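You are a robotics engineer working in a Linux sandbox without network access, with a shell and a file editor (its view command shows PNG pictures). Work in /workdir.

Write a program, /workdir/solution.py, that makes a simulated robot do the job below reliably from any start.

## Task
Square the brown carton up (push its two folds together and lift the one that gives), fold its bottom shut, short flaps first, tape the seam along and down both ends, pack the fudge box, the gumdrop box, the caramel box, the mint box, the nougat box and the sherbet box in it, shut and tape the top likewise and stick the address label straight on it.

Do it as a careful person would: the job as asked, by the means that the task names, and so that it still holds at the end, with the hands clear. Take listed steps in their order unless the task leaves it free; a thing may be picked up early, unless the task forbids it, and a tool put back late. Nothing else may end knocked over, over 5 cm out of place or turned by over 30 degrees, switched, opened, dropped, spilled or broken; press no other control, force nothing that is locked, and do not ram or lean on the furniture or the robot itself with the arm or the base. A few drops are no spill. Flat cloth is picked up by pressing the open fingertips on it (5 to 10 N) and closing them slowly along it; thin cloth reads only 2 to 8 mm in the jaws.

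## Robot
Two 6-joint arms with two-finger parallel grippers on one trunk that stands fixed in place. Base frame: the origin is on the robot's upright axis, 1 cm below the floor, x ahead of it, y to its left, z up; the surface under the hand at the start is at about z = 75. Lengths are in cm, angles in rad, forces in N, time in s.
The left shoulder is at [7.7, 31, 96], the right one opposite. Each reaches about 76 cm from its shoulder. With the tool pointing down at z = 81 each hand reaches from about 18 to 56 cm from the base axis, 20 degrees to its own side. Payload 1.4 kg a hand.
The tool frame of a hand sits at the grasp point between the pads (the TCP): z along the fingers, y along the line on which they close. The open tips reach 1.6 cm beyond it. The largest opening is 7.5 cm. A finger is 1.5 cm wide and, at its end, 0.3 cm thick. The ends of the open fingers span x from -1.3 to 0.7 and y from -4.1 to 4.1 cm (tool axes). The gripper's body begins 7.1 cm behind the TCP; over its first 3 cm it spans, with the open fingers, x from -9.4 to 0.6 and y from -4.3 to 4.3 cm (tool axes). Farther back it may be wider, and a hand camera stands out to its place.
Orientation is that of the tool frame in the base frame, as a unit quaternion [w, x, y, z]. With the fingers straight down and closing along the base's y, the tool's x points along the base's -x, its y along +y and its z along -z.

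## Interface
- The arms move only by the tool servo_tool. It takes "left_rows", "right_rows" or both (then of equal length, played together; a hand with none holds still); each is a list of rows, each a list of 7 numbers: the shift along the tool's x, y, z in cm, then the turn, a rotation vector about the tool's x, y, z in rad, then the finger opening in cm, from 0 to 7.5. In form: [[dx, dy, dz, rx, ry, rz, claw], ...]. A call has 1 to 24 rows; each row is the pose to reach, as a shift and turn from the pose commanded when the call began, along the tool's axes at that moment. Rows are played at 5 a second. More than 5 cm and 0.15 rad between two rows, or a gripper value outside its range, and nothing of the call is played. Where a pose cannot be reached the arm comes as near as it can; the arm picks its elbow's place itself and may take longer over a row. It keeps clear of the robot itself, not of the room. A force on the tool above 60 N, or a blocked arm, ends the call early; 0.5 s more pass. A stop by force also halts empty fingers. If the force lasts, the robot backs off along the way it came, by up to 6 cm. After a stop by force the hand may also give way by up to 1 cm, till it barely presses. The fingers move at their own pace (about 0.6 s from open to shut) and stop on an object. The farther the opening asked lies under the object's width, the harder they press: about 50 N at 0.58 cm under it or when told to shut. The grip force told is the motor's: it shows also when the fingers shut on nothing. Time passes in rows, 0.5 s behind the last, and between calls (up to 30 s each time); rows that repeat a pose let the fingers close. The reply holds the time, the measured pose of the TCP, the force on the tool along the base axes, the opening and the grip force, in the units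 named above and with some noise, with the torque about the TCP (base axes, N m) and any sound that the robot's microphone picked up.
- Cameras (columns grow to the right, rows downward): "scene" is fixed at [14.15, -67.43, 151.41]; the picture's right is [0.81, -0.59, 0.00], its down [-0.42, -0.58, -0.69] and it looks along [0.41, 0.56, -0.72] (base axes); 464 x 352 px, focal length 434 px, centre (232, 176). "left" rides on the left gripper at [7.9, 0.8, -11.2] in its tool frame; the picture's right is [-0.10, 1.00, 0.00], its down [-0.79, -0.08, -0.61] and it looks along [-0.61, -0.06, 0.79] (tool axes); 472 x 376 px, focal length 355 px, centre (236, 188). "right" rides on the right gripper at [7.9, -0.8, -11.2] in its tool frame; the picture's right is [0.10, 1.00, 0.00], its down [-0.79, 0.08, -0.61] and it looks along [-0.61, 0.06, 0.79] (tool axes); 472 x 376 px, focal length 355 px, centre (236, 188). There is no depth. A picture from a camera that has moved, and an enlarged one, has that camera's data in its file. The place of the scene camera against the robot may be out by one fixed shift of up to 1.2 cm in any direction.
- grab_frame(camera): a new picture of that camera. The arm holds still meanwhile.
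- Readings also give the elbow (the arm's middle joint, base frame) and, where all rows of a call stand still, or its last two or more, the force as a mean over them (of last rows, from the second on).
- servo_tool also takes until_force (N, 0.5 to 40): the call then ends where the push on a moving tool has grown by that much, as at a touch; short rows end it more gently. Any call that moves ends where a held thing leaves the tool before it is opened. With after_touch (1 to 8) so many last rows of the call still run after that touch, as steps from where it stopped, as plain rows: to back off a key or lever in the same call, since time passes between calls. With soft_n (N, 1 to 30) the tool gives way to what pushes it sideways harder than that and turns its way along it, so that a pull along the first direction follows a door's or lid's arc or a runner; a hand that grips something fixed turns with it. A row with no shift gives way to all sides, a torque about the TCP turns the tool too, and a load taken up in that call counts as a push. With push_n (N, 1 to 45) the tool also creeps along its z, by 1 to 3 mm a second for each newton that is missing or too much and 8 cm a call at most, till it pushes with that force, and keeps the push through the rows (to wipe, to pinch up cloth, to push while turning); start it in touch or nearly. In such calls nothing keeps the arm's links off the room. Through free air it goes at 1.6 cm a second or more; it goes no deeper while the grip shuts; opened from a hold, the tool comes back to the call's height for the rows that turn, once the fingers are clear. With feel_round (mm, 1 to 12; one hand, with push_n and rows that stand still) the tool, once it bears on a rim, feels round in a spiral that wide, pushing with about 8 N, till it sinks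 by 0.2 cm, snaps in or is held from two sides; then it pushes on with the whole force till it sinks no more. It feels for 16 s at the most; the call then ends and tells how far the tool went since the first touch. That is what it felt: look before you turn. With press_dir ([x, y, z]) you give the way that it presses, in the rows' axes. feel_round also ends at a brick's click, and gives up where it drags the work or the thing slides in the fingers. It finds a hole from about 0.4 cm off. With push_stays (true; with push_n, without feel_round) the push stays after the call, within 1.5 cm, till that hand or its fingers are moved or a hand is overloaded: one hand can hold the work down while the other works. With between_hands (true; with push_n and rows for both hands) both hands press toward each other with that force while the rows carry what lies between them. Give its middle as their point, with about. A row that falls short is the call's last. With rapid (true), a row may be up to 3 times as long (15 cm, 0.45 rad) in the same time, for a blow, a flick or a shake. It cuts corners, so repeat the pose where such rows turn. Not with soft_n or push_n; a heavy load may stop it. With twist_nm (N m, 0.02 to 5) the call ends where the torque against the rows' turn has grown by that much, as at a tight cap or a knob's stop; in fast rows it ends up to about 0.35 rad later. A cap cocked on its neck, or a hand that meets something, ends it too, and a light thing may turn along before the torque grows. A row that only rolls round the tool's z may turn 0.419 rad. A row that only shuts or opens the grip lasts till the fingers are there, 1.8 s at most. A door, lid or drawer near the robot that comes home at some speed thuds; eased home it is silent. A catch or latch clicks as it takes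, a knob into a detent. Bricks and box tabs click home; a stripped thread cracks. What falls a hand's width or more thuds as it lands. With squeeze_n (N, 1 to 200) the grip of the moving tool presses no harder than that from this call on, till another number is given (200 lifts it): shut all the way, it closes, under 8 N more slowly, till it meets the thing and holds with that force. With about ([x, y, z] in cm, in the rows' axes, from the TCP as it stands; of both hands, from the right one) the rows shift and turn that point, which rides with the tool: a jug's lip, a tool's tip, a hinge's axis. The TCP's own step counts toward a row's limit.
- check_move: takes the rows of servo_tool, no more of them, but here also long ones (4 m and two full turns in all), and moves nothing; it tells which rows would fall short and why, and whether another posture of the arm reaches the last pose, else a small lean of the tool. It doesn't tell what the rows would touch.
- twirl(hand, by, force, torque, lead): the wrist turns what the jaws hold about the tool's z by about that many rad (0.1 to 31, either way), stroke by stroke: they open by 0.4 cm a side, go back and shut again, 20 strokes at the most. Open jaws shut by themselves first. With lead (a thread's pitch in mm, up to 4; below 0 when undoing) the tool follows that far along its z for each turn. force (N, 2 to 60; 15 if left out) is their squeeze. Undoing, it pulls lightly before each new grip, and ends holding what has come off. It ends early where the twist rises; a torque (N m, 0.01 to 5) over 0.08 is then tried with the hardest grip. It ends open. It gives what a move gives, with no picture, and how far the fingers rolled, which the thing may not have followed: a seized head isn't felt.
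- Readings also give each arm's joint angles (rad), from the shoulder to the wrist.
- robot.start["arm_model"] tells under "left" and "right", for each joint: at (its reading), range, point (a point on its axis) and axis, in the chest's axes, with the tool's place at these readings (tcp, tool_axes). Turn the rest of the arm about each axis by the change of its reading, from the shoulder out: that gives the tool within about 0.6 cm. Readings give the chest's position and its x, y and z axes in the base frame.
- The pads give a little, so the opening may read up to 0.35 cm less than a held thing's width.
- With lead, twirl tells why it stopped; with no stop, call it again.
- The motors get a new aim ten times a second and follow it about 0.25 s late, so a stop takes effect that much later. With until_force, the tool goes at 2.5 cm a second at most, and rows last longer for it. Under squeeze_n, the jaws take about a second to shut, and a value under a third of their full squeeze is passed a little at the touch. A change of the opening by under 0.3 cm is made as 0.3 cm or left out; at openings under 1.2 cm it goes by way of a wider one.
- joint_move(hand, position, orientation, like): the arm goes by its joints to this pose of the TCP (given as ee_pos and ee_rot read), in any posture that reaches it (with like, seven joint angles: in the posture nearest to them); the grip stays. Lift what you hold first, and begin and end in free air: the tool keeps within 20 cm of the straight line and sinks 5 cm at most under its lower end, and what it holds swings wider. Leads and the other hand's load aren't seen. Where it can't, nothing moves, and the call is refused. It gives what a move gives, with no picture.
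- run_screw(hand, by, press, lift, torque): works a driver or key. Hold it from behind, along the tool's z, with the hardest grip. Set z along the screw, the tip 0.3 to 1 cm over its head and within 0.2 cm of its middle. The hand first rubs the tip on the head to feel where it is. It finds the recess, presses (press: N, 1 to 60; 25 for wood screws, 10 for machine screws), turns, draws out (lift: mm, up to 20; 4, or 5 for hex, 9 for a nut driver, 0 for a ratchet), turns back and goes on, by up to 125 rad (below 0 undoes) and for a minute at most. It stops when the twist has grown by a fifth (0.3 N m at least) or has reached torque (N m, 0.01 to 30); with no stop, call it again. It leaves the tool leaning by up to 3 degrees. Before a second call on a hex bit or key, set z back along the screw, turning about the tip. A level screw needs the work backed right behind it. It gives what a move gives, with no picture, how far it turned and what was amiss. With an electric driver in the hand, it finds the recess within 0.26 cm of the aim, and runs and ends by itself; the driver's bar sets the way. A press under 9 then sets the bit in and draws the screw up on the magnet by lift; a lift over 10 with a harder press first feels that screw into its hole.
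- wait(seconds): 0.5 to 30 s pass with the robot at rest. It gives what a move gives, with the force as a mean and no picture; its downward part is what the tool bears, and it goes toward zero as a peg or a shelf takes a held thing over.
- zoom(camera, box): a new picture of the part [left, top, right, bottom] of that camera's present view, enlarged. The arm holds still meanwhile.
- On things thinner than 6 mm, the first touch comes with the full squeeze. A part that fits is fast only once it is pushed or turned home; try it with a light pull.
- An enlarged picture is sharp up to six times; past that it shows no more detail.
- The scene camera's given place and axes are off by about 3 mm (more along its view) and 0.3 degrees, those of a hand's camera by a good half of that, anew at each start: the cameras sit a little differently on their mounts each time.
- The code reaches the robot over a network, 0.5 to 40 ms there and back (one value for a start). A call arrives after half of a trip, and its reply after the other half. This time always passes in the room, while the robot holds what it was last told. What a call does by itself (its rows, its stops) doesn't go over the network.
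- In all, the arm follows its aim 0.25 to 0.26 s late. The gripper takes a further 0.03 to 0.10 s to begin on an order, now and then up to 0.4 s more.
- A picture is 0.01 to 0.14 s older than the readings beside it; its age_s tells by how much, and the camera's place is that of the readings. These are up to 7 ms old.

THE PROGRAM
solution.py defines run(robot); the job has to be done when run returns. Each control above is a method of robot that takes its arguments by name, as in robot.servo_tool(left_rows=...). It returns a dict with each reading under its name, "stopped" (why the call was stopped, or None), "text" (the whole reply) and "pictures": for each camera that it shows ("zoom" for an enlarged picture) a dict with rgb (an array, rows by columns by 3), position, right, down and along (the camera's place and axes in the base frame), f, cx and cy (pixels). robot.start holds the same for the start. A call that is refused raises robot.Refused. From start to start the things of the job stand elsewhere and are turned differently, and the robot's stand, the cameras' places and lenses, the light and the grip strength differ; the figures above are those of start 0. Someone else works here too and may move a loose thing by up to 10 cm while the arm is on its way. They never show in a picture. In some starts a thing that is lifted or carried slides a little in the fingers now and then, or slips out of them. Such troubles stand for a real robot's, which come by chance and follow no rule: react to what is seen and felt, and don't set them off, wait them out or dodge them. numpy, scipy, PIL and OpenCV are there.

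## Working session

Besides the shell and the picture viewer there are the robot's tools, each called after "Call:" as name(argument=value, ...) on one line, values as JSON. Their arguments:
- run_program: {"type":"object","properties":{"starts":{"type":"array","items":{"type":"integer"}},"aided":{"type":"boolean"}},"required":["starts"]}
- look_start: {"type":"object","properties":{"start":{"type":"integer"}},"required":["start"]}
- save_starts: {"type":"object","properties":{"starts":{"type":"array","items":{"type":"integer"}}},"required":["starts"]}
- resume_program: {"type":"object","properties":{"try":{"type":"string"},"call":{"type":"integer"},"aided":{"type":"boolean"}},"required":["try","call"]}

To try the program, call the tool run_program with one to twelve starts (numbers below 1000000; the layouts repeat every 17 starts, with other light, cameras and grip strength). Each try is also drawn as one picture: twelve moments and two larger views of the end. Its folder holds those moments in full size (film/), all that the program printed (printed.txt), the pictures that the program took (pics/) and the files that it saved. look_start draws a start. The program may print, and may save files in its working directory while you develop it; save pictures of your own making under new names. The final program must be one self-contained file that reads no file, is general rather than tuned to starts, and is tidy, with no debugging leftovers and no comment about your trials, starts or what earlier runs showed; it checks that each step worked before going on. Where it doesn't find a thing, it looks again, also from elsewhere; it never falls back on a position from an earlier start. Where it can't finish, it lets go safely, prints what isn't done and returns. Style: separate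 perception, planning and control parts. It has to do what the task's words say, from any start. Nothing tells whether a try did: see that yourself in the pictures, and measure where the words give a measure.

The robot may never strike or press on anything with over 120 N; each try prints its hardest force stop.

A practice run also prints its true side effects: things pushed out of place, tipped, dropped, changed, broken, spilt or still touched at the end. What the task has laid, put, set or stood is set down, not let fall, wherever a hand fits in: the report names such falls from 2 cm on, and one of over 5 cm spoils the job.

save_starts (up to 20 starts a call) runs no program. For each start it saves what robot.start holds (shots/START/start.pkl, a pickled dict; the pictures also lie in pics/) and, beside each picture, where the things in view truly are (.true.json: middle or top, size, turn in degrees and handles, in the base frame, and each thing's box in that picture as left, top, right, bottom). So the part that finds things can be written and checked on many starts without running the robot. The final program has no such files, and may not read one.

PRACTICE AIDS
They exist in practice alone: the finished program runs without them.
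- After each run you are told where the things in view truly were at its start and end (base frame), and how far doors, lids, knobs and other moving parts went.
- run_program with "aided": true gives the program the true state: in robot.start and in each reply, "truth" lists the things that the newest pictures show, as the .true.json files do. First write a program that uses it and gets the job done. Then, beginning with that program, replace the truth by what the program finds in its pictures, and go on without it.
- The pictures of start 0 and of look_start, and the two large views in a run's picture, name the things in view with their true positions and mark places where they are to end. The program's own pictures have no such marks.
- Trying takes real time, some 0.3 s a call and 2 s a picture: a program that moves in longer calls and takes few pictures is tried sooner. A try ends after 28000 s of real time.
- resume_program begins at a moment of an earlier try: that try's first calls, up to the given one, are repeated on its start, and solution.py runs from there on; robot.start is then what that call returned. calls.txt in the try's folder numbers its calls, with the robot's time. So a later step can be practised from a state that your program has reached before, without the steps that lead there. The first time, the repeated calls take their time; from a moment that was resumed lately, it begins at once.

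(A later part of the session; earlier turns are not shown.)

```bash
cd /workdir && ./show Folder plan_flap_press plan_far_hold
```

```text
# j_job.py
class Folder(Erector):
    """Folds the flaps of the standing carton's upper end."""
    CREASE = 50         # a fresh crease is too stiff for a push; pinched and bent this far, it gives
    CREASED = 15        # it then stays bent by more than this
    FOLDED = 45         # and by more than this once it has been pressed shut
    OVERBEND = 152      # from this far in, a flap springs back to about shut

    def plan_crease(self, hand, name, carton, room, angle=CREASE):
        """Take the flap where it is, bring the carton into the given state, bend the flap and ease it back.

        A hand that bends the far flap swings down close by the near one, so that gets a wide berth.
        """
        states, room = folding(carton, name, angle), room.plus(carton.blocks()[4:5] if name == 'F' else (), spare=1.3)
        return plan_pinch(self.hands.arm[hand], name, [(np.eye(4), self.place.carton), *states, states[-2]], room)

    def crease(self, hand, name, carton=None, angle=CREASE):
        """The hand presses the carton down, the more so if it bends the flap outward and would tip it."""
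        hands, carton = self.hands, carton or self.place.carton
        *tools, back, clear = self.take_flap(hand, self.plan_crease(hand, name, carton, self.room_for(hand, self.place.carton), angle))
        self.place.carton = replace(carton, **{name: sprung_back(angle)})
        forces = vec(0, np.array([0, 15, 22, 22, 22]) / carton.rim * (angle < 0), -8 if angle < 0 else -3) @ carton.hinge(name)[:3, :3].T
        hands.move(**{hand: [hands.pressing(hand, tool, force) for tool, force in zip(tools, forces)]}, step=1, turn=0.07)
        hands.wait(3)
        hands.move(**{hand: back}, step=1)
        hands.unpinch(hand, clear)

    def flare(self, name, limit):
        """Bend a flap outward, unless its angle is under the limit. If it can, the other hand holds the opposite flap."""
        hand, opposite, angle = 'right' if name == 'N' else 'left', FLAPS[FLAPS.index(name) - 2], 1.5 * limit - 24

        def attempt():
            with contextlib.suppress(NoWay):
                return self.crease_held(hand, name, opposite, angle)
            return self.crease(hand, name, angle=angle)

        self.shape(lambda carton: getattr(carton, name) < limit, attempt, **{name: 6})

    def spread_flaps(self):
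        """The left one makes room for the hand's camera."""
        for name, limit in (('N', 3), ('F', 3), ('L', -7)):
            self.flare(name, limit)

    def crease_short_flap(self, name):
        """A long flap that leans in would jam it. After a failure, one that seems upright is flared as well."""
        limits = iter((2, -4, -4))

        def attempt():
            limit = next(limits)
            self.flare('N', limit)
            self.flare('F', limit)
            self.crease('right', name)

        self.shape(lambda carton: getattr(carton, name) > self.CREASED, attempt, **{name: 15})

    def crease_held(self, hand, name, held, angle):
        """The same while the other hand holds another flap, so that the carton can neither slide nor tip."""
        hands, other, carton = self.hands, OTHER[hand], self.place.carton
        room = self.room(carton)
        room = replace(room, balls=hands.arm[hand].swept(self.plan_crease(hand, name, carton, room, angle), PINCH_GAP))
        tools = plan_pinch(hands.arm[other], held, [(np.eye(4), carton)], room)
        self.take_flap(other, tools)
        hands.move(**{other: hands.pressing(other, tools[1], -7 * UP)}, step=1)
        self.crease(hand, name, angle=angle)
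        hands.move(**{other: tools[1]}, step=1)
        hands.unpinch(other, tools[2])

    def pull_square(self):
        """By two flaps, draw the open carton to its spot, and its walls past square so that they stay square."""
        hands, carton = self.hands, self.place.carton
        square = replace(carton.moved_to(self.spot.frame), corner=90)
        states = [(np.eye(4), state) for state in (carton, square, replace(square, corner=102 if carton.corner < 90 else 84), square)]
        paths = {'right': plan_pinch(hands.arm['right'], 'R', states, self.room(carton))}
        room = replace(self.room(carton), balls=hands.arm['right'].swept(paths['right'], PINCH_GAP))
        paths['left'] = plan_pinch(hands.arm['left'], 'F', states, room)
        paths = {hand: self.take_flap(hand, paths[hand]) for hand in HANDS}
        self.place.carton = square
        hands.move(**{hand: paths[hand][:2] for hand in HANDS}, step=0.7, turn=0.05)
        hands.wait(4)
        hands.move(**{hand: paths[hand][2] for hand in HANDS}, step=0.7, turn=0.05)
        for hand in ('right', 'left'):
            hands.unpinch(hand, paths[hand][3])

    def plan_push(self, hand, name, states, rooms, across):
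        """The poses of a push on a short flap, and the aims that give it the force needed."""
        tools = plan_flap_push(self.hands.arm[hand], hand, name, states, rooms, across)
        return tools, np.array([self.hands.pressing(hand, tool, force * state.flap_frame(name)[:3, 1])
                                for tool, force, state in zip(tools, (0, 1, 3, 3, 3, 3, 3.5), states)])

    def push_short_flaps(self, left, right, across=0., last_room=None):
        """Both at once, so that the carton stays put; gives the aims of each hand, which stays at the last."""
        hands, carton = self.hands, self.place.carton
        angles = np.minimum(np.linspace(min(carton.L, carton.R, 70) + 18, left, 6)[:, None], (left, right))
        states, room = [carton] + [replace(carton, L=now[0], R=now[1]) for now in angles], self.room(carton)
        tools, left_aims = self.plan_push('left', 'L', states, [room] * len(states), 0)
        rooms = [replace(room, balls=hands.arm['left'].swept(tool)) for tool in tools]
        if last_room:
            rooms[-1] = replace(last_room, balls=tuple(map(np.concatenate, zip(rooms[-1].balls, last_room.balls))))
        aims = {'left': left_aims, 'right': self.plan_push('right', 'R', states, rooms, across)[1]}
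        hands.grip(left=0, right=0)
        self.give_way('left', aims['right'][:1])
        for hand in ('right', 'left'):
            hands.travel(hand, aims[hand][0], self.room())
        hands.move(**{hand: aims[hand][1:] for hand in HANDS}, step=1, turn=0.1)
        hands.wait(6)
        return aims

    def shut_short_flaps(self):
        """Unless the walls are square, the flaps' corners wedge against the long flaps."""
        with contextlib.suppress(Trouble):
            self.shape(lambda carton: abs(carton.corner - 90) < 2 and carton.is_near(self.spot, 3, 8), self.pull_square, 2, corner=3)
        hands, carton = self.hands, self.place.carton
        aims = self.push_short_flaps(self.OVERBEND, self.OVERBEND)
        left, right = (90 if hands.fingertip(hand)[2] < carton.table + carton.rim - 2 else sprung_back(85) for hand in HANDS)
        hands.move(**{hand: aims[hand][-2::-1] for hand in HANDS}, step=1.5)
        self.place.carton = replace(carton, L=left, R=right)

    def fold_short_bottom_flaps(self):
        for name in 'RL':
            self.crease_short_flap(name)
        self.shape(lambda carton: min(carton.L, carton.R) > 80, self.shut_short_flaps, 4, L=12, R=12)

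    def shut_and_hold_short_flaps(self):
        """The boxes keep the right flap from being pushed far in, so the right hand stays on it."""
        hands, shut = self.hands, replace(self.place.carton, L=90, R=94)
        if hands.holding_down['right']:
            self.lift_off('right', 11)
            self.place.carton = replace(self.place.carton, R=sprung_back(shut.R))
        arm, room = hands.arm['left'], self.room(self.place.carton)
        to_come = [*plan_pinch(arm, 'F', folding(shut, 'F', self.CREASE), room),
                   *plan_flap_press(arm, 'left', replace(shut, F=sprung_back(self.CREASE)), 'F', room)]
        room = replace(room, balls=arm.swept(to_come, PINCH_GAP)).plus(shut.sweep('F'), spare=0.8)
        aims = self.push_short_flaps(self.OVERBEND, shut.R, -3.8, room)
        hands.move(left=aims['left'][-2::-1], step=1.5)
        self.place.carton = shut
        if hands.fingertip('right')[2] > shut.table + shut.top + 2:
            raise Trouble('the right flap does not go down')
        hands.holding_down['right'] = True

    def fold_short_top_flaps(self):
        self.set_on_spot(self.top_spot)
        for name in 'RL':
            self.crease_short_flap(name)
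        self.shape(lambda carton: carton.L > 75 and self.hands.holding_down['right'], self.shut_and_hold_short_flaps, L=12, R=12)

    def press_flap(self, hand, name):
        """The fingertip grips, so it can press nearly plumb and hardly pushes the carton away."""
        hands, carton = self.hands, self.place.carton
        hover, *tools, clear = plan_flap_press(hands.arm[hand], hand, carton, name, self.room_for(hand, carton))
        self.give_way(OTHER[hand], tools)
        hands.grip(**{hand: 0})
        hands.travel(hand, hover, self.room())
        forces = vec(0, [0, 0.5, 2.5, 2.5, 1.5, 0.5], [0, 0, -5, -7, -8, -10]) @ carton.hinge(name)[:3, :3].T
        hands.move(**{hand: [hands.pressing(hand, tool, force) for tool, force in zip(tools, forces)]}, step=0.8)
        hands.wait(6)
        hands.move(**{hand: [*tools[:-4:-1], clear]}, step=1.2)
        self.place.carton = replace(carton, **{name: sprung_back(90)})

    def crease_long_flap(self, name, spot):
        """As far as the hand can go; the pinch also draws the carton to the spot. Out of its reach, the carton is slid there."""
        for angle in range(78, self.CREASE - 1, -4):
            with contextlib.suppress(NoWay):
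                return self.crease('left', name, self.place.carton.moved_to(spot.frame), angle)
        self.set_on_spot(spot)
        raise NoWay('the flap was out of reach')

    def fold_long_flap(self, name, spot, press):
        """If a press fails and shoves the carton away, it begins again with the crease."""
        def attempt():
            self.shape(lambda carton: getattr(carton, name) > self.CREASED and carton.is_near(spot, 5, 14),
                       lambda: self.crease_long_flap(name, spot), **{name: 12})
            press()

        self.shape(lambda carton: getattr(carton, name) > self.FOLDED, attempt, **{'F': 6, name: 12})

    def fold_far_flap(self, spot):
        self.fold_long_flap('F', spot, lambda: self.press_flap('left', 'F'))

    def press_near_flap(self):
        """The far flap has kept it from being creased far, so it takes a harder push. The left hand holds the carton against that."""
        hands, shut = self.hands, replace(self.place.carton, F=90)
        room = self.room(self.place.carton)
        to_come = hands.arm['right'].swept(plan_flap_press(hands.arm['right'], 'right', shut, 'N', room))
        hold = plan_far_hold(hands.arm['left'], shut, replace(room, balls=to_come))
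        self.give_way('right', from_above(hold, 7))
        self.hold_down('left', hold, 15, 0, 7)
        self.place.carton = shut
        self.press_flap('right', 'N')
        self.lift_off('left', 8)
        self.place.carton = replace(self.place.carton, F=sprung_back(90))

    def fold_long_bottom_flaps(self):
        self.fold_far_flap(self.spot)
        self.fold_long_flap('N', self.spot, self.press_near_flap)

    def fold_long_top_flaps(self):
        self.fold_far_flap(self.place.carton)
        self.lift_off('right', 11)
        self.fold_long_flap('N', self.top_spot, self.press_near_flap)
# g_plans.py
def plan_flap_press(arm, hand, carton, name, room):
    """Poses in which a gripping fingertip takes a creased flap down; the first and last are clear of it."""
    now = getattr(carton, name)
    stations = [(now - 12, 11), (now - 13, 7.3), *np.linspace((now - 3, 7), (90, 6.6), 5), (45, 11)]
    points = np.array([apply(carton.flap_frame(name, angle), [0, -CARD / 2, out]) for angle, out in stations])
    grip = np.minimum(*(tip_grip(ATTITUDES, carton.flap_frame(name, angle)[:3, 1]) for angle in (now, 80)))
    index, along = grid(np.flatnonzero(grip > 0.03), [0, 3, 6, 8.5] if hand == 'left' else [3, 6, 8.5])
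    paths = fingertip_at(points + carton.way(SIDE[hand] * along, 0, 0)[:, None], ATTITUDES[index, None])
    comfort = rate_paths(arm, paths, room.plus(carton.blocks(name + 'LR')), 0, 4)
    plumb = -ATTITUDES[index, 2, 2]
    return paths[best_of(comfort + np.minimum(grip[index], 0.2) + 0.5 * plumb - 0.02 * along, 'press the flap down')]
# g_plans.py
def plan_far_hold(arm, carton, room):
    """A fingertip on the shut far flap that leaves way for the near one, as close to the middle as is comfortable."""
    room = room.plus(carton.blocks()).plus(carton.sweep('N'), spare=1.2)
    alongs, holds, merits = (-1, -3, -5, -7, -9), {}, np.full(5, -np.inf)
    for index, along in enumerate(alongs):
        with contextlib.suppress(NoWay):
            holds[index] = hold = plan_hold(arm, carton.point(along, 4.2, carton.top), room, 15, 7)
            merits[index] = rate_paths(arm, hold[None, None], room, 0, 4)[0] + min(tip_grip(hold, -UP), 0.25) + 0.03 * along
    return holds[best_of(merits, 'hold the far flap down')]
```

```bash
cd /workdir && ./show Worker Erector
```

```text
# j_job.py
class Worker:
    """What all steps share: the workplace, the hands and eyes, and ways to try a thing again."""

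    def __init__(self, robot):
        self.place = Workplace()
        self.hands = Hands(robot)
        self.eyes = Eyes(self.hands, self.place)
        self.spot = self.packing_spot = self.top_spot = None
        self.tried = collections.Counter()

    def room(self, *without):
        return room_of(self.place, *without)

    def room_for(self, hand, *without):
        """The room with the other arm in it, if that has to stay where it is."""
        other = OTHER[hand]
        return replace(self.room(*without), balls=self.hands.balls(other) if self.hands.busy(other) else ())

    def give_way(self, hand, tools):
        """Take an idle hand out of the way of the other one's poses."""
        hands = self.hands
        if not hands.busy(hand) and Room(0, balls=hands.balls(hand)).apart(*hands.arm[OTHER[hand]].swept(tools)).min() < 6:
            hands.travel(hand, ASIDE[hand], self.room())

    def until(self, done, act, look=lambda: None, tries=3):
        """Act and look until the check is met; after trouble, let go and begin again from what is then seen."""
        trouble = None
        for _ in range(tries):
            if done():
                return
            try:
                act()
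            except Trouble as caught:
                trouble = caught
                print(f'Trying again: {trouble}')
                self.let_go()
            look()
        if not done():
            raise trouble or Trouble('it did not work in several tries')

    def persist(self, act):
        """The same for an action that checks itself; gives its result."""
        results = []
        self.until(lambda: results, lambda: results.append(act()))
        return results[0]

    def let_go(self, which=HANDS):
        """Stop pushing, open the fingers and draw the hands back. A hand that still carries something keeps it."""
        hands = self.hands
        for hand in which:
            if hands.load[hand] is None:
                with contextlib.suppress(Trouble):
                    hands.move(**{hand: hands.tool(hand)})
                    if hands.opening(hand) > 0.1 or hands.pinching[hand]:
                        hands.grip(**{hand: min(OPEN, hands.opening(hand) + 3)})
                    hands.draw_back(hand, 6, UP - 2 * hands.tool(hand)[:3, 2])
                hands.pinching[hand] = hands.holding_down[hand] = False

    def hold_down(self, hand, tool, force, gap, height):
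        """Come down from the height, and keep pressing at this pose."""
        hands = self.hands
        hands.grip(**{hand: gap})
        hands.travel(hand, shift(z=height) @ tool, self.room())
        hands.move(**{hand: shift(z=height - 0.5) @ tool})
        tool = pose(place_of(tool - hands.tool(hand)) * [1, 1, 0]) @ tool
        hands.holding_down[hand] = True
        hands.move(**{hand: [hands.pressing(hand, shift(z=part * height) @ tool, -share * force * UP)
                             for part, share in ((0.5, 0), (0, 0.4), (0, 1))]}, step=1)

    def lift_off(self, hand, height):
        """Stop holding something down."""
        hands, tool = self.hands, self.hands.tool(hand)
        if hands.holding_down[hand]:
            hands.move(**{hand: tool}, step=2)
            hands.draw_back(hand, height, UP - 0.4 * tool[:3, 2])
            hands.holding_down[hand] = False

    def hover_alone(self, hand, tool, gap):
        """Bring one hand to this pose and opening, with the other one out of the way."""
        hands = self.hands
        hands.travel(OTHER[hand], REST[OTHER[hand]], self.room())
        hands.grip(**{hand: gap})
        hands.travel(hand, tool, self.room())

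    def nudge(self, hand, goal, tools):
        """Push a thing to its goal, as planned; gives that goal."""
        self.hover_alone(hand, tools[0], 0)
        self.hands.lower(hand, tools[1], [2.5, 0])
        self.hands.move(**{hand: tools[2:]}, step=0.8)
        return goal

    def survey(self):
        self.eyes.survey()
        self.spot, self.top_spot = (plan_closing_spot(self.hands.arm, self.place, upright) for upright in (False, True))
        self.packing_spot = plan_packing_spot(self.hands.arm, self.place)

    def clear_hands(self):
        for hand in HANDS:
            self.hands.travel(hand, REST[hand], self.room())
# j_job.py
class Erector(BoxHandler):
    """Squares the carton, stands it up and turns it over."""

    def shape(self, done, act, tries=3, **spread):
        """Work on the carton until it is seen to meet the check; `spread` tells which of its measures may turn out otherwise."""
        def attempt():
            try:
                act()
            except NoWay:
                self.let_go()
                self.make_room()
                raise

        seen = [self.place.carton]
        self.until(lambda: done(self.place.carton), attempt,
                   lambda: seen.append(self.eyes.look_at_carton(or_else=seen[-1:], **spread)), tries)

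    def make_room(self):
        """Take the boxes that lie close to the carton farther off, as far as that can be done."""
        carton = self.place.carton
        for name, box in list(self.place.boxes.items()):
            if distance_to([carton], box.ground()).min() < 9:
                with contextlib.suppress(NoWay):
                    self.eyes.look_at_box(name)
                    self.park_box(name, busy_ground((carton, (-28, 28), (-21, 21)), (self.spot, (-25, 19), (-14, 14)), self.packing_area()))

    def squeeze_folds(self, carton, pitches, force, corner=0.):
        """Aims for both hands that push the two folds toward each other."""
        tools = {'left': fold_touch(carton, 'left', pitches['left'], corner, -0.25),
                 'right': fold_touch(carton, 'right', pitches['right'], corner, -0.25 - 2.75 * ramp(corner, 25, 90))}
        way = unit(place_of(tools['right'] - tools['left']))
        forces = {'left': force * carton.way(1, 0, 0) - 2 * UP, 'right': -force * way}
        return {hand: self.hands.pressing(hand, tools[hand], forces[hand]) for hand in HANDS}

    def fold_pitch(self, hand, corners):
        carton = self.place.carton
        return plan_fold_pitch(self.hands.arm[hand], lambda pitch: [fold_touch(carton, hand, pitch, corner, up, 1.5)
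                                                                    for corner in corners for up in (4, 0.5)], self.room(carton), 0)

    def slide_flat(self, goal):
        """Between two pads, which grip the card where the fingers' outsides would slip."""
        hands, carton = self.hands, self.place.carton
        ways = [carton.moved_to(blend(carton.frame, goal.frame, part)) for part in np.linspace(0, 1, 6)]
        stations = [(carton, 4, 1.5), (carton, -0.1, 1.5), *((way, -0.1) for way in (carton, *ways)), (goal, 0.3, 1.5), (goal, 4, 1.5)]
        paths, aims, pull = {}, {}, 2 * unit(goal.place - carton.place)
        for hand in HANDS:
            pitch = plan_fold_pitch(hands.arm[hand], lambda pitch: [fold_clasp(way, hand, pitch, up, 1.5) for way in (carton, goal)
                                                                    for up in (4, 0.5)], self.room(carton), OPEN, 0)
            paths[hand] = [fold_clasp(way, hand, pitch, *offsets) for way, *offsets in stations]
            forces = [*(carton.way(-push * SIDE[hand], 0, -2.5) for push in (0, 2, 6)),
                      *(way.way(-7 * SIDE[hand], 0, -1.5) + pull for way in ways[1:])]
            aims[hand] = [hands.pressing(hand, tool, force) for tool, force in zip(paths[hand][1:], forces)]
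        hands.grip(left=OPEN, right=OPEN)
        for hand in HANDS:
            hands.travel(hand, paths[hand][0], self.room())
        for stage in (slice(1), slice(1, 3), slice(3, None)):
            hands.move(**{hand: aims[hand][stage] for hand in HANDS}, step=0.8)
        self.place.carton = ways[-1]
        hands.move(**{hand: paths[hand][-2:] for hand in HANDS}, step=1.2)

    def unfold(self):
        """Push the folds together, lift the right one as it gives, and lead it up until the walls stand."""
        hands, carton = self.hands, self.place.carton
        corner = carton.corner if carton.corner > 8 else 0
        pitches = {hand: self.fold_pitch(hand, (corner, 45, 90)) for hand in HANDS}
        hands.grip(left=0, right=0)
        for hand in HANDS:
            hands.travel(hand, fold_touch(carton, hand, pitches[hand], corner, 4, 1.5), self.room())
        out = 1.5 if corner else 0.6
        hands.move(**{hand: fold_touch(carton, hand, pitches[hand], corner, -0.25, out) for hand in HANDS}, step=1.2)
        for force in (2, 4 if corner else 8):
            hands.move(**self.squeeze_folds(carton, pitches, force, corner), step=1)
        if not corner:
            corner, spans = 32, []
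            for force in range(8, 42, 3):
                hands.move(**self.squeeze_folds(carton, pitches, force, corner), step=1)
                spans.append(norm(hands.fingertip('left') - hands.fingertip('right')) + 0.06 * force)
                if spans[-1] < min(spans[0] - 0.6, carton.length + carton.width + 1):
                    break
        aims = [self.squeeze_folds(carton, pitches, 4, now) for now in np.linspace(corner + 3, 94, 7)]
        hands.move(**{hand: [aim[hand] for aim in aims] for hand in HANDS}, step=1.2)
        hands.wait(4)
        hands.move(right=[self.squeeze_folds(carton, pitches, 0, now)['right'] for now in (85, 70, 55)], step=1.2)
        self.place.carton = carton.opened_to(50)
        hands.draw_back('left', 5)
        hands.draw_back('right', 5, carton.way(1, 0, 1))

    def overbend(self):
        """Lean the walls so far over that they spring back to square.

        The left hand keeps the carton from sliding until the right one can do so by pressing down on it.
        """
        hands, carton = self.hands, self.place.carton
        stations = [(carton.corner, 3, STRADDLE_GAP, 3), *((corner, 1.6, STRADDLE_GAP) for corner in np.linspace(carton.corner, 104, 4)),
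                    (104, 0, STRADDLE_GAP), *((corner, 0, OPEN) for corner in (104, 114, 124, 136)), (88, 3, OPEN, 3)]
        pitch = plan_fold_pitch(hands.arm['right'], lambda pitch: [fold_straddle(carton, pitch, *station) for station in stations],
                                self.room(carton), OPEN, 5)
        hover, *tools, clear = (fold_straddle(carton, pitch, *station) for station in stations)
        rising, leaning, pitch = tools[:5], tools[5:], self.fold_pitch('left', [104])
        hands.grip(left=0, right=STRADDLE_GAP)
        hands.travel('left', fold_touch(carton, 'left', pitch, 104, 3, 2.5), self.room())
        hands.move(left=[fold_touch(carton, 'left', pitch, 104, up, 0.3) for up in (1, -0.5)], step=1.2)
        hands.travel('right', hover, self.room())
        self.place.carton = carton.opened_to(104)
        for tool, press in zip(rising, (0, 0, 0, 0, 10)):
            hands.insist(right=hands.pressing('right', tool, carton.way(-3, 0, -press)), step=1)
        hands.gap['right'] = OPEN
        hands.insist(right=hands.pressing('right', leaning[0], carton.way(-1, 0, -12)), step=1)
        hands.draw_back('left', 8, carton.way(-1, 0, 0.7))
        hands.travel('left', ASIDE['left'], self.room())
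        hands.move(right=[hands.pressing('right', tool, carton.way(-1, 0, -press)) for tool, press in zip(leaning[1:], (12, 11, 10))],
                   step=0.8)
        hands.wait(7)
        hands.move(right=[*leaning[:0:-1], clear], step=1.2)
        self.place.carton = carton.opened_to(90)

    def square_up(self):
        goal = plan_squaring_spot(self.place, self.spot)
        self.eyes.look_at_carton(x=3, y=3)
        self.shape(lambda carton: carton.is_near(goal, 2.5, 7), lambda: self.slide_flat(goal), 4, x=3, y=3)
        self.shape(lambda carton: carton.corner > 28, self.unfold, corner=15, y=3)
        self.shape(lambda carton: carton.corner > 84, self.overbend, corner=10, y=3)

    def take_flap(self, hand, tools):
        """Begin a planned pinch; gives the poses that remain."""
        hands = self.hands
        self.give_way(OTHER[hand], tools)
        hands.grip(**{hand: PINCH_GAP})
        hands.travel(hand, tools[0], self.room())
        hands.move(**{hand: tools[1]}, step=1.5)
        hands.pinch(hand)
        return tools[2:]

    def tip_upright(self, goal):
        """Take the upper flap that faces the robot, and roll the carton onto its far end."""
        hands, carton = self.hands, self.place.carton
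        states = standing_up(carton, goal, 30)
        _, first, *tools, clear = plan_pinch(hands.arm['left'], 'F', states, self.room(carton), 0.03)
        hands.travel('right', ASIDE['right'], self.room())
        hands.grip(left=6)
        bent, straight = (place_of(state.flap_frame('F') @ shift(z=carton.flap - 1.5)) for state in (states[0][1], carton))
        astride = pose(straight - bent) @ first
        hovers = pose(carton.way(*grid([0, 3, -3], [-5, -4, -3], 0))) @ astride
        hands.travel('left', hovers[np.minimum(hands.arm['left'].solve(hovers)[1], 0.05).argmax()], self.room())
        hands.move(left=[astride, first @ shift(y=2 * np.sign(first[2, 1]))], step=1)
        hands.gap['left'] = 2
        hands.move(left=first, step=0.7)
        hands.pinch('left')
        hands.move(left=tools, step=0.7, turn=0.05)
        self.place.carton = replace(carton.moved_to(goal.frame), lying=False)
        hands.unpinch('left', clear)

    def stand_bottom_up(self):
        self.shape(lambda carton: not carton.lying, lambda: self.tip_upright(self.spot), x=3, y=3, yaw=8, corner=6, F=8)

    def stand_on_bottom(self):
        self.shape(lambda carton: not carton.lying, lambda: self.tip_upright(self.packing_spot), x=2, y=2, yaw=6, F=8, N=4)

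    def take_between_tips(self, plan, goal, squeeze):
        """Set both fingertips on the carton; gives each hand's planned poses from there on, and the aims that squeeze at them."""
        hands, carton = self.hands, self.place.carton
        paths = {hand: plan(hands.arm[hand], hand, carton, goal, self.room(carton), squeeze) for hand in HANDS}
        ways = unit(apply(paths['right'], FINGERTIP) - apply(paths['left'], FINGERTIP))
        aims = {hand: [hands.pressing(hand, tool, -squeeze * SIDE[hand] * way) for tool, way in zip(paths[hand], ways)][1:-1]
                for hand in HANDS}
        hands.grip(left=0, right=0)
        self.give_way('left', paths['right'][:1])
        for hand in ('right', 'left'):
            hands.travel(hand, paths[hand][0], self.room())
        hands.move(**{hand: paths[hand][1] for hand in HANDS}, step=0.7)
        return {hand: paths[hand][1:] for hand in HANDS}, aims

    def shift_standing(self, plan, goal, squeeze):
        """Between two fingertips, which at the end make up for what they have lagged."""
        hands, carton = self.hands, self.place.carton
        paths, aims = self.take_between_tips(plan, goal, squeeze)
        targets = {hand: goal.point(apply(inverse(carton.frame), hands.fingertip(hand))[0], -SIDE[hand] * (goal.width / 2 + CARD), 0)
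                   for hand in HANDS}
        hands.move(**aims, step=0.7)
        lags = {hand: pose((targets[hand] - hands.fingertip(hand)) * [1, 1, 0]) for hand in HANDS}
        self.place.carton = carton.moved_to(goal.frame)
        hands.move(**{hand: lags[hand] @ aims[hand][-1] for hand in HANDS}, step=0.7)
        hands.move(**{hand: lags[hand] @ paths[hand][-2:] for hand in HANDS}, step=0.7)

    def shove(self, ahead):
        hands, carton = self.hands, self.place.carton
        goal = carton.moved_to(carton.frame @ shift(ahead))
        hover, _, end, clear = plan_shove(hands.arm['left'], carton, goal, self.room(carton))
        self.hover_alone('left', hover, OPEN)
        hands.move(left=end, step=0.7)
        self.place.carton = goal
        hands.move(left=pose(place_of(end - hands.tool('left')) * [1, 1, 0]) @ end, step=0.7)
        hands.move(left=clear, step=1.2)

    def bring_toward(self, spot):
        """A full carton would skew if it were turned by the middles of its walls, so it is first slid and then turned.

        Lengthwise it may slip between the fingertips, so that way it is rather pushed.
        """
        carton = self.place.carton
        ahead, across, _ = apply(inverse(carton.frame), spot.place)
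        with contextlib.suppress(NoWay):
            if carton.is_near(spot, 2, 90):
                return self.shift_standing(plan_turn, replace(carton, yaw=spot.yaw), 1)
            if carton.contents:
                spot = replace(spot, yaw=carton.yaw)
                if ahead > max(2, abs(across)):
                    return self.shove(ahead)
        return self.shift_standing(plan_slide, spot, 9 if carton.contents else 6)

    def set_on_spot(self, spot):
        leeway = iter(((2, 3), (2, 3), (2.5, 4), (2.5, 4), (3.5, 5), (8, 15)))
        self.shape(lambda carton: carton.is_near(spot, *next(leeway)), lambda: self.bring_toward(spot), 5, x=2, y=2, yaw=5)

    def roll_over(self):
        """A quarter turn between two fingertips."""
        with contextlib.suppress(Trouble):
            self.set_on_spot(self.spot)
        goal = plan_rolling_spot(self.place, self.spot)
        paths, aims = self.take_between_tips(plan_roll, goal, 11)
        self.hands.move(**{hand: aims[hand][0] for hand in HANDS}, step=0.7)
        self.hands.move(**{hand: aims[hand][1:] for hand in HANDS}, step=0.7)
        self.place.carton = replace(goal, corner=self.place.carton.corner)
        self.hands.move(**{hand: paths[hand][-2:] for hand in HANDS}, step=0.7)

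    def lay_on_side(self):
        standing = self.place.carton
        self.until(lambda: self.place.carton.lying, self.roll_over, lambda: self.eyes.look_at_rolled_carton(standing), tries=4)
```

```bash
cd /workdir && ./show wall_touches plan_slide plan_turn plan_touch plan_hold rate_paths tip_grip
```

```text
# g_plans.py
def wall_touches(hand, carton, goal, along, room):
    """A point on a long wall as the standing carton goes to the goal, and the rooms; the first and last are clear of it.

    The left hand has the far wall, the right one the near wall.
    """
    ways = [carton.moved_to(blend(carton.frame, goal.frame, part)) for part in (0, 0, 0.5, 1, 1)]
    frames = [way.frame @ shift(along, -SIDE[hand] * (carton.width / 2 + CARD + out), carton.rim - 3.5)
              for way, out in zip(ways, (3, 0, 0, 0, 3))]
    return frames, [room.plus(way.blocks()) for way in ways]
# g_plans.py
def plan_slide(arm, hand, carton, goal, room, squeeze):
    """Poses in which a gripping fingertip takes the carton along by the middle of a wall."""
    frames, rooms = wall_touches(hand, carton, goal, 0, room)
    for least in (0.2, 0):
        with contextlib.suppress(NoWay):
            return plan_touch(arm, frames, rooms, SIDE[hand] * squeeze * Y, least=least)
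    return plan_touch(arm, frames, rooms, SIDE[hand] * squeeze * Y, tip_lead)
# g_plans.py
def plan_turn(arm, hand, carton, goal, room, squeeze):
    """Poses in which a fingertip turns the carton on the spot, by one end of a wall."""
    along = 0.35 * carton.length * SIDE[hand] * np.sign(goal.yaw - carton.yaw)
    return plan_touch(arm, *wall_touches(hand, carton, goal, along, room), SIDE[hand] * squeeze * Y, tip_lead)
# f_planning.py
def plan_touch(arm, frames, rooms, force, quality=tip_grip, least=0.):
    """Poses in which a shut fingertip rides with the frames and can exert the force at their origin.

    The force is given in the frames' axes; the touch has at least the given quality.
    """
    worth = quality(ATTITUDES, force)
    paths = np.array(frames) @ fingertip_at(np.zeros(3), ATTITUDES[worth > least])[:, None]
    comfort = rate_paths(arm, paths, rooms, 0, 4)
    alive = np.isfinite(comfort)
    aims = arm.straining(paths[alive], (frames[0][:3, :3] @ force, FINGERTIP))
    strain = joint_margin(aims).min(1) + 0.05
    if isinstance(rooms, Room) and rooms.balls:
        strain = np.minimum(strain, 0.1 * rooms.apart(*arm.balls(aims[:, 0], 0)).min(1) - 0.1)
    comfort[alive] = np.where(strain > 0, np.minimum(comfort[alive], strain), -np.inf)
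    return paths[best_of(comfort + (np.minimum(worth, 0.1) + 0.1 * worth)[worth > least], 'put a fingertip there')]
# f_planning.py
def plan_hold(arm, point, room, force, height, least=0.):
    """The pose in which a shut fingertip presses down on the point, after it has come down from the height."""
    return plan_touch(arm, [pose(point), pose(point + height * UP)], room, -force * UP, least=least)[0]
# f_planning.py
def rate_paths(arm, paths, rooms, gap, touching=2, load=None):
    """Comfort of each path of tool poses: its joint margin, or less where it passes close to a thing.

    `rooms` is one room, or one for each pose. The last `touching` balls of the fingers may touch.
    """
    joints, margins = arm.solve(paths)
    comfort = np.minimum(margins.min(-1), 0.35)
    comfort[np.abs(np.diff(joints, axis=-2, prepend=joints[:, :1])).max((-1, -2)) > 2] = -1
    for index in range(paths.shape[1]):
        room = rooms[index] if isinstance(rooms, list) else rooms
        alive = comfort > 0
        if not alive.any():
            break
        clearances = room.clearances(*arm.balls(joints[alive, index], gap, load))[:, :-touching or None]
        comfort[alive] = np.minimum(comfort[alive], 0.15 + 0.2 * clearances.min(-1))
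    return np.where(comfort > 0, comfort, -np.inf)
# b_arm.py
def tip_grip(attitude, way):
    """Above 0 if a fingertip that presses this way touches with its rubber end."""
    edge, side, end = np.moveaxis(unit(way) @ attitude[..., :3, :3], -1, 0)
    return np.where(end > 0, 1 - np.hypot(edge / np.where(edge > 0, 0.64, 0.45), side / 0.9), -1)
```

```bash
cd /workdir && for r in runs/11[5-8]_*; do n=$(sed -n '/^#5/,/^#6/p' $r/log.txt | grep -c "press_flap:8 | l"); a=$(sed -n '/^#5/,/^#6/p' $r/log.txt | grep -A3 -m1 "press_flap:8 | l" | grep -o "see([^)]*)\|l tip [-0-9. ]*" | tr '\n' ' '); b=$(sed -n '/^#5/,/^#6/p' $r/log.txt | grep -B2 -m1 "press_flap:8 | l" | grep -o "see([^)]*)\|bb[0-9]*" | tr '\n' ' '); echo "$r n=$n $b -> $a"; done
```

```text
runs/115_start133 n=2 see(43.7,-11.5,-42) bb42  -> l tip -6.0 1.5 18.5  l tip -5.8 0.8 26.4  see(43.1,-12.8,-40) l tip -8.4 -9.4 25.3  
runs/115_start140 n=2 see(41.9,-6.7,-40) bb40  -> l tip -0.3 1.6 18.5  l tip 0.2 0.9 26.5  see(41.1,-8.3,-40) l tip -8.4 -8.9 25.4  
runs/115_start142 n=2 see(41.6,-7.1,-39) bb42  -> l tip 0.5 1.8 18.7  l tip 0.1 1.1 26.3  see(40.6,-8.3,-39) l tip -8.6 -9.0 25.5  
runs/115_start145 n=2 see(44.6,-11.3,-42) bb43  -> l tip -0.7 1.9 18.8  l tip 0.1 1.0 27.1  see(44.4,-11.5,-40) l tip -8.1 -9.1 24.6  
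runs/115_start150 n=0  -> 
runs/115_start151 n=2 see(40.8,-6.9,-42) bb43  -> l tip -0.3 1.7 18.4  l tip 0.2 0.8 27.2  see(40.1,-8.0,-40) l tip -8.2 -9.6 24.6  
runs/115_start152 n=2 see(42.7,-7.0,-39) bb42  -> l tip -0.7 1.8 18.9  l tip 0.1 1.0 26.6  see(42.7,-7.6,-38) l tip -8.2 -9.6 25.2  
runs/115_start153 n=2 see(44.9,-14.3,-46) bb43  -> l tip -8.8 1.7 18.6  l tip -8.2 0.9 26.3  see(44.6,-15.3,-44) l tip -8.4 -9.0 24.2  
runs/115_start154 n=2 see(43.7,-14.2,-43) bb43  -> l tip -3.5 1.8 19.0  l tip -2.9 1.1 26.7  see(43.4,-14.7,-42) l tip -8.5 -8.9 24.3  
runs/115_start155 n=2 see(40.0,-5.4,-40) bb42  -> l tip -0.5 1.6 19.0  l tip 0.1 1.1 26.4  see(40.0,-6.1,-40) l tip -8.2 -9.4 24.7  
runs/115_start156 n=2 see(44.5,-11.5,-45) bb43  -> l tip -6.3 1.7 18.4  l tip -5.6 1.0 26.8  see(44.1,-12.2,-45) l tip -8.3 -9.2 24.6  
runs/115_start157 n=2 see(42.0,-6.6,-41) bb42  -> l tip -0.3 1.6 18.4  l tip 0.3 1.0 26.3  see(41.3,-7.7,-41) l tip -8.2 -8.9 25.4  
runs/116_start158 n=2 see(41.8,-6.7,-40) bb40  -> l tip -0.3 2.0 18.4  l tip 0.0 1.0 26.9  see(41.0,-7.6,-41) l tip -8.4 -8.8 25.3  
runs/116_start159 n=2 see(41.8,-6.8,-39) bb42  -> l tip -3.5 1.7 19.0  l tip -3.0 1.3 26.5  see(41.5,-7.2,-39) l tip -8.3 -8.9 25.3  
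runs/116_start160 n=0  -> 
runs/116_start161 n=2 see(41.8,-6.9,-39) bb40  -> l tip 0.3 1.6 18.8  l tip 0.3 1.1 26.7  see(41.6,-7.9,-38) l tip -8.1 -8.9 24.6  
runs/116_start162 n=2 see(45.0,-11.1,-41) bb43  -> l tip -6.6 1.8 18.6  l tip -6.1 1.0 26.4  see(44.5,-11.8,-39) l tip -8.6 -9.5 25.4  
runs/116_start163 n=2 see(45.0,-12.8,-45) bb40  -> l tip -6.2 1.7 18.6  l tip -5.7 0.9 26.6  see(44.4,-13.6,-44) l tip -8.4 -9.1 25.3  
runs/116_start164 n=2 see(40.1,-6.6,-42) bb42  -> l tip -0.2 1.8 18.4  l tip 0.3 1.1 26.4  see(40.1,-6.9,-42) l tip -8.3 -9.3 24.5  
runs/116_start165 n=2 see(42.0,-6.7,-41) bb40  -> l tip -0.4 1.8 18.5  l tip -0.1 0.9 26.3  see(42.0,-7.0,-41) l tip -8.3 -9.0 25.3  
runs/116_start166 n=2 see(41.5,-7.1,-40) bb42  -> l tip -0.4 1.6 18.4  l tip 0.3 1.0 26.3  see(41.3,-7.9,-41) l tip -8.4 -8.9 24.4  
runs/116_start167 n=2 see(44.7,-12.5,-44) bb42  -> l tip -8.5 1.7 18.9  l tip -8.2 1.1 26.3  see(44.7,-12.5,-46) l tip -8.4 -8.6 24.6  
runs/116_start168 n=2 see(40.6,-6.9,-43) bb42  -> l tip -0.5 1.5 18.8  l tip 0.0 1.1 26.4  see(40.3,-7.5,-43) l tip -8.2 -9.3 24.6  
runs/116_start169 n=2 see(42.9,-8.2,-40) bb42  -> l tip -0.6 1.7 19.1  l tip -0.1 1.1 26.5  see(42.9,-8.5,-40) l tip -8.4 -9.4 24.6  
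runs/117_start170 n=2 see(45.0,-14.0,-45) bb42  -> l tip -9.0 1.9 18.7  l tip -8.5 1.1 26.5  see(44.4,-15.0,-43) l tip -8.2 -8.9 24.6  
runs/117_start171 n=1 see(43.4,-14.7,-44) bb42  -> l tip -9.3 2.8 12.4  l tip -5.9 1.0 26.5  see(39.7,-19.4,-30) l tip -20.1 10.0 40.8  
runs/117_start172 n=2 see(40.0,-7.0,-41) bb42  -> l tip -0.3 1.7 18.5  l tip 0.2 1.0 26.7  see(39.3,-7.8,-40) l tip -8.2 -9.7 24.7  
runs/117_start173 n=2 see(41.6,-6.7,-41) bb40  -> l tip -2.8 1.6 19.0  l tip -2.8 0.9 26.3  see(41.1,-7.9,-38) l tip -8.4 -9.0 24.4  
runs/117_start174 n=0  -> 
runs/117_start175 n=2 see(41.7,-6.6,-41) bb40  -> l tip -0.3 1.9 18.4  l tip 0.0 1.0 26.4  see(41.4,-7.4,-41) l tip -8.2 -8.8 24.5  
runs/117_start176 n=2 see(41.7,-6.9,-40) bb42  -> l tip -3.2 1.8 19.0  l tip -3.0 1.0 26.5  see(41.4,-7.0,-40) l tip -8.3 -8.7 24.7  
runs/117_start177 n=2 see(41.9,-6.7,-40) bb43  -> l tip -3.6 1.5 18.5  l tip -2.9 1.0 26.2  see(41.9,-7.1,-39) l tip -8.2 -8.8 24.3  
runs/117_start178 n=2 see(41.9,-7.0,-41) bb40  -> l tip -3.4 1.8 18.5  l tip -2.8 1.0 26.4  see(41.6,-7.9,-40) l tip -8.4 -9.1 24.4  
runs/117_start179 n=2 see(44.7,-7.0,-40) bb40  -> l tip -0.0 1.3 18.8  l tip 0.2 1.0 27.0  see(44.4,-7.8,-39) l tip -8.3 -8.8 24.5  
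runs/117_start180 n=2 see(45.0,-12.8,-46) bb40  -> l tip -6.2 1.9 18.4  l tip -5.8 0.9 26.4  see(44.9,-13.1,-47) l tip -8.2 -8.8 25.3  
runs/117_start181 n=2 see(41.3,-6.4,-42) bb42  -> l tip -0.6 1.9 18.7  l tip -0.2 1.1 26.6  see(40.7,-7.5,-40) l tip -8.2 -9.4 24.7  
runs/118_start142 n=2 see(41.8,-7.1,-39) bb42  -> l tip 0.3 1.6 18.7  l tip 0.2 1.1 26.4  see(40.8,-8.4,-39) l tip -8.4 -9.1 25.6  
runs/118_start171 n=3 see(43.8,-14.7,-44) bb40  -> l tip -11.5 2.9 12.6  l tip -8.3 1.2 26.6  see(40.8,-19.2,-31) l tip 0.1 9.2 14.9  
runs/118_start173 n=2 see(41.5,-6.9,-41) bb40  -> l tip 0.6 1.6 19.1  l tip 0.4 0.8 27.3  see(40.8,-8.3,-40) l tip -8.5 -8.9 24.4  
runs/118_start174 n=2 see(42.0,-6.7,-40) bb43  -> l tip -0.4 1.8 18.7  l tip -0.0 0.8 26.7  see(42.0,-6.8,-41) l tip -8.1 -9.5 24.4  
runs/118_start175 n=2 see(41.7,-6.7,-41) bb40  -> l tip -0.3 1.9 18.4  l tip 0.0 1.0 26.4  see(41.7,-7.2,-41) l tip -8.2 -8.8 24.5  
runs/118_start179 n=2 see(44.7,-11.6,-41) bb40  -> l tip -3.0 1.5 18.8  l tip -2.8 0.9 26.7  see(44.5,-12.5,-40) l tip -8.3 -8.8 24.6  
runs/118_start182 n=2 see(41.6,-6.8,-42) bb40  -> l tip -0.4 1.6 18.6  l tip 0.0 1.0 26.4  see(40.8,-7.7,-41) l tip -8.5 -8.9 24.6  
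runs/118_start183 n=2 see(42.1,-6.6,-41) bb42  -> l tip -0.8 1.7 18.5  l tip -0.2 0.9 26.4  see(41.9,-7.0,-41) l tip -8.2 -9.9 24.6  
runs/118_start184 n=2 see(44.8,-12.6,-44) bb42  -> l tip -6.7 1.6 18.9  l tip -6.1 1.0 26.7  see(44.6,-13.2,-44) l tip -8.2 -9.2 24.5  
runs/118_start185 n=2 see(40.8,-6.6,-43) bb42  -> l tip -0.4 1.6 18.2  l tip 0.0 0.9 26.8  see(40.5,-7.2,-43) l tip -8.3 -9.3 24.6  
runs/118_start186 n=2 see(42.7,-8.3,-40) bb42  -> l tip -0.5 1.7 19.0  l tip 0.0 1.1 26.3  see(42.8,-9.4,-40) l tip -8.2 -9.5 24.6  
runs/118_start187 n=2 see(44.7,-15.8,-48) bb43  -> l tip -8.3 1.6 18.6  l tip -8.2 1.0 26.4  see(44.1,-16.9,-45) l tip -8.3 -9.7 25.2  
```

```bash
cd /workdir && grep -n "tried" src/*.py | head -20; ./show tip_lead; ./show Hands | sed -n 1,200p
```

```text
src/i_eyes.py:144:        If the belief does not fit, the states `or_else` are tried as well. A `label` on the carton is disregarded.
src/j_job.py:13:        self.tried = collections.Counter()
src/j_job.py:191:        The easiest way is taken; one that has been tried on this box before counts for less.
src/j_job.py:200:        for way in sorted(ease, key=lambda way: {'drag': 0.35, 'tow': 0.15}.get(way, 0.07) * self.tried[name, way] - ease[way]):
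src/j_job.py:201:            self.tried[name, way] += 1
src/j_job.py:204:            self.tried[name, way] -= 1
# b_arm.py
def tip_lead(attitude, way):
    """Above 0 if it does not trail so much that the finger's flank would ride up on the thing."""
    return attitude[..., :3, 2] @ unit(way) + 0.15
# h_control.py
class Hands:
    """Moves the tools to true poses; the arm models turn these into what the motors should read."""

    def __init__(self, robot):
        self.robot = robot
        self.reading = dict(robot.start)
        self.ideal = {hand: Arm(hand) for hand in HANDS}
        self.arm = dict(self.ideal)
        self.order = {hand: self.read_pose(hand) for hand in HANDS}
        self.sent = dict(self.order)
        self.sense = dict.fromkeys(HANDS, np.zeros(6))
        self.gap = dict.fromkeys(HANDS, OPEN)
        self.load = dict.fromkeys(HANDS)
        self.pinching = dict.fromkeys(HANDS, False)
        self.holding_down = dict.fromkeys(HANDS, False)
        self.adrift = set()

    def call(self, control, **arguments):
        try:
            reply = getattr(self.robot, control)(**arguments)
        except self.robot.Refused as refusal:
            raise Trouble(f'{control} was refused: {refusal}') from refusal
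        self.reading.update(reply)
        return reply

    def read_pose(self, hand):
        w, x, y, z = self.reading[f'{hand}_ee_rot']
        return pose(self.reading[f'{hand}_ee_pos'], Rotation.from_quat([x, y, z, w]).as_matrix())

    def joints(self, hand):
        return self.ideal[hand].solve(self.read_pose(hand))[0]

    def ordered_joints(self, hand):
        return self.ideal[hand].solve(self.order[hand])[0]

    def tool(self, hand):
        return self.arm[hand].tool(self.joints(hand))

    def fingertip(self, hand):
        return apply(self.tool(hand), FINGERTIP)

    def opening(self, hand):
        return self.reading[f'{hand}_finger_gap']

    def holds(self, hand):
        """Whether the fingers, told once more to shut, still meet something thick."""
        self.play({hand: [self.order[hand]] * 8})
        return self.opening(hand) > 1

    def busy(self, hand):
        return self.pinching[hand] or self.holding_down[hand]

    def balls(self, hand):
        """They cover the arm as it is and as it is aimed, since the robot keeps the aims of its arms apart."""
        middles, radii = self.arm[hand].balls(np.array([self.joints(hand), self.ordered_joints(hand)]), self.opening(hand), self.load[hand])
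        return np.vstack(middles), np.tile(radii, 2)

    def pressing(self, hand, tool, force):
        return self.arm[hand].exerting(tool, (force, FINGERTIP))

    def wait(self, seconds):
        self.call('wait', seconds=seconds)

    def move(self, step=3., turn=0.13, **goals):
        """Straight through the poses given for each hand, by at most `step` and `turn` a row."""
        corners = {hand: [self.order[hand]] for hand in goals}
        for hand, tools in goals.items():
            joints, margins = self.arm[hand].solve(np.reshape(tools, (-1, 4, 4)))
            if margins.min() < -0.15:
                raise Trouble(f'a pose is out of the {hand} arm\'s reach')
            corners[hand] += list(self.ideal[hand].tool(np.clip(joints, *JOINT_RANGE)))
        self.play(in_steps(corners, step, turn))

    def lower(self, hand, tool, heights):
        """Down by way of these heights over the pose, making up for what the hand strays; gives how high it stays."""
        trim = np.zeros(3)
        for goal in shift(z=heights) @ tool:
            self.move(**{hand: pose(trim) @ goal}, step=1.2)
            miss = place_of(goal - self.tool(hand))
            trim = np.clip(trim + miss, -1.5, 1.5)
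        return -miss[2]

    def insist(self, **goals):
        """A move of open fingers. The robot stops it if card that was between both pads comes free; it then goes on."""
        try:
            self.move(**goals)
        except Trouble as trouble:
            if 'left the tool' not in str(trouble):
                raise
            self.move(**goals)

    def play(self, paths, **options):
        aims = {}
        for hand, path in paths.items():
            aims[hand], self.sense[hand] = self.ideal[hand].leading(np.array([self.order[hand], *path]), self.sense[hand])
            aims[hand][0] = self.sent[hand]
        aims = in_steps(aims, 4.95, 0.148)
        count = len(next(iter(aims.values())))
        for batch in np.array_split(np.arange(count), -(-count // 24)):
            self.send({hand: [poses[index] for index in batch] for hand, poses in aims.items()}, **options)
        self.order.update({hand: path[-1] for hand, path in paths.items()})

    def send(self, aims, gaps=None, **options):
        reply = self.call('servo_tool', **options, **{f'{hand}_rows': self.rows(hand, aims[hand], gaps) for hand in aims})
        self.adrift.update(hand for hand in HANDS if reply['stopped'] or f'{hand} hand out of reach' in reply['text'])
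        self.sent.update({hand: aims[hand][-1] for hand in aims})
        if reply['stopped']:
            for hand in aims:
                self.count_from(hand, self.read_pose(hand))
            raise Trouble(f'a move was cut short ({reply["stopped"]})')

    def count_from(self, hand, order):
        self.order[hand], self.sent[hand], self.sense[hand] = order, order, np.zeros(6)

    def aim_anew(self, hand, order):
        """After a stop or a shortfall, the pose from which the robot counts its rows is not known. This sets it."""
        x, y, z, w = Rotation.from_matrix(order[:3, :3]).as_quat().tolist()
        self.count_from(hand, self.read_pose(hand))
        with contextlib.suppress(Trouble):
            if not self.call('joint_move', hand=hand, position=place_of(order).tolist(), orientation=[w, x, y, z])['stopped']:
                self.count_from(hand, order)
                self.adrift.remove(hand)

    def rows(self, hand, aims, gaps):
        start = self.sent[hand]
        return [[*apply(inverse(start), place_of(aim)).round(4).tolist(), *turn_between(start, aim).round(6).tolist(), float(gap)]
                for aim, gap in zip(aims, gaps or itertools.repeat(self.gap[hand]))]

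    def grip(self, squeeze=200, **gaps):
        gaps = {hand: gap for hand, gap in gaps.items() if gap != self.gap[hand]}
        if gaps:
            self.gap.update(gaps)
            self.play({hand: [self.order[hand]] for hand in gaps}, squeeze_n=squeeze)

    def grip_gently(self, hand, *widths):
        """Take hold of thin card whose width is in about this range; gives whether the fingers met it.

        The jaws close by steps of 0.3 cm, and a whole step into the card would crush it. So single steps are taken
        from ever narrower openings till one ends in a light squeeze, which is then kept up.
        """
        start = min(OPEN - 0.4, max(widths) + 0.8)
        while start > min(widths) - 0.6:
            self.gap[hand] = start
            self.send({hand: [self.sent[hand]] * 2}, gaps=[start + 0.4, start])
            start = min(start, self.opening(hand) + 0.02)
            self.grip(**{hand: self.opening(hand) - 0.21})
            force = self.reading[f'{hand}_finger_force']
            if force > GENTLE + 0.3:
                self.grip(GENTLE, **{hand: 0})
                return True
            start -= np.clip((GENTLE + 1 - force) / 38, 0.03, 0.1)
        return False

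    def pinch(self, hand):
        self.pinching[hand] = True
        self.grip(**{hand: 0})

    def unpinch(self, hand, clear):
        self.grip(**{hand: PINCH_GAP})
        self.pinching[hand] = False
        self.move(**{hand: clear}, step=2)

    def draw_back(self, hand, distance, way=None):
        """Along the fingers or the given way, as far as the arm can."""
        tool = self.tool(hand)
        tools = pose(np.outer(np.linspace(0, distance, 9), -tool[:3, 2] if way is None else unit(way))) @ tool
        self.move(**{hand: tools[max(0, np.cumprod(self.arm[hand].solve(tools)[1] > -0.02).sum() - 1)]}, step=2)

    def travel(self, hand, goal, room, step=4.5):
        """To a tool pose or a posture, round whatever is in the room."""
        arm = self.arm[hand]
        if goal.ndim == 2:
            goal, margin = arm.solve(goal)
            if margin < -0.03:
                raise Trouble(f'a goal is out of the {hand} arm\'s reach')
        if hand in self.adrift:
            self.aim_anew(hand, self.read_pose(hand))
        start, goal = np.clip([self.ordered_joints(hand), goal], *JOINT_RANGE)
        if np.abs(goal - start).max() < 0.003:
            return
        room = replace(room, balls=self.balls(OTHER[hand]))
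        poses = self.ideal[hand].tool(plan_route(arm, start, goal, room, self.opening(hand), self.load[hand]))
        path = [poses[0]]
        for before, after in zip(poses, poses[1:]):
            if norm(place_of(after) - place_of(path[-1])) > step or norm(turn_between(path[-1], after)) > 0.032 * step:
                path.append(before)
        self.play({hand: path[1:] + [poses[-1]]})
        miss = norm(place_of(poses[-1] - self.read_pose(hand)))
        if miss > 2.5 and self.load[hand] is None:
            self.adrift.add(hand)
        if hand in self.adrift:
            if miss > 4:
                raise Trouble(f'the {hand} arm fell short of its goal')
            self.aim_anew(hand, poses[-1])
```

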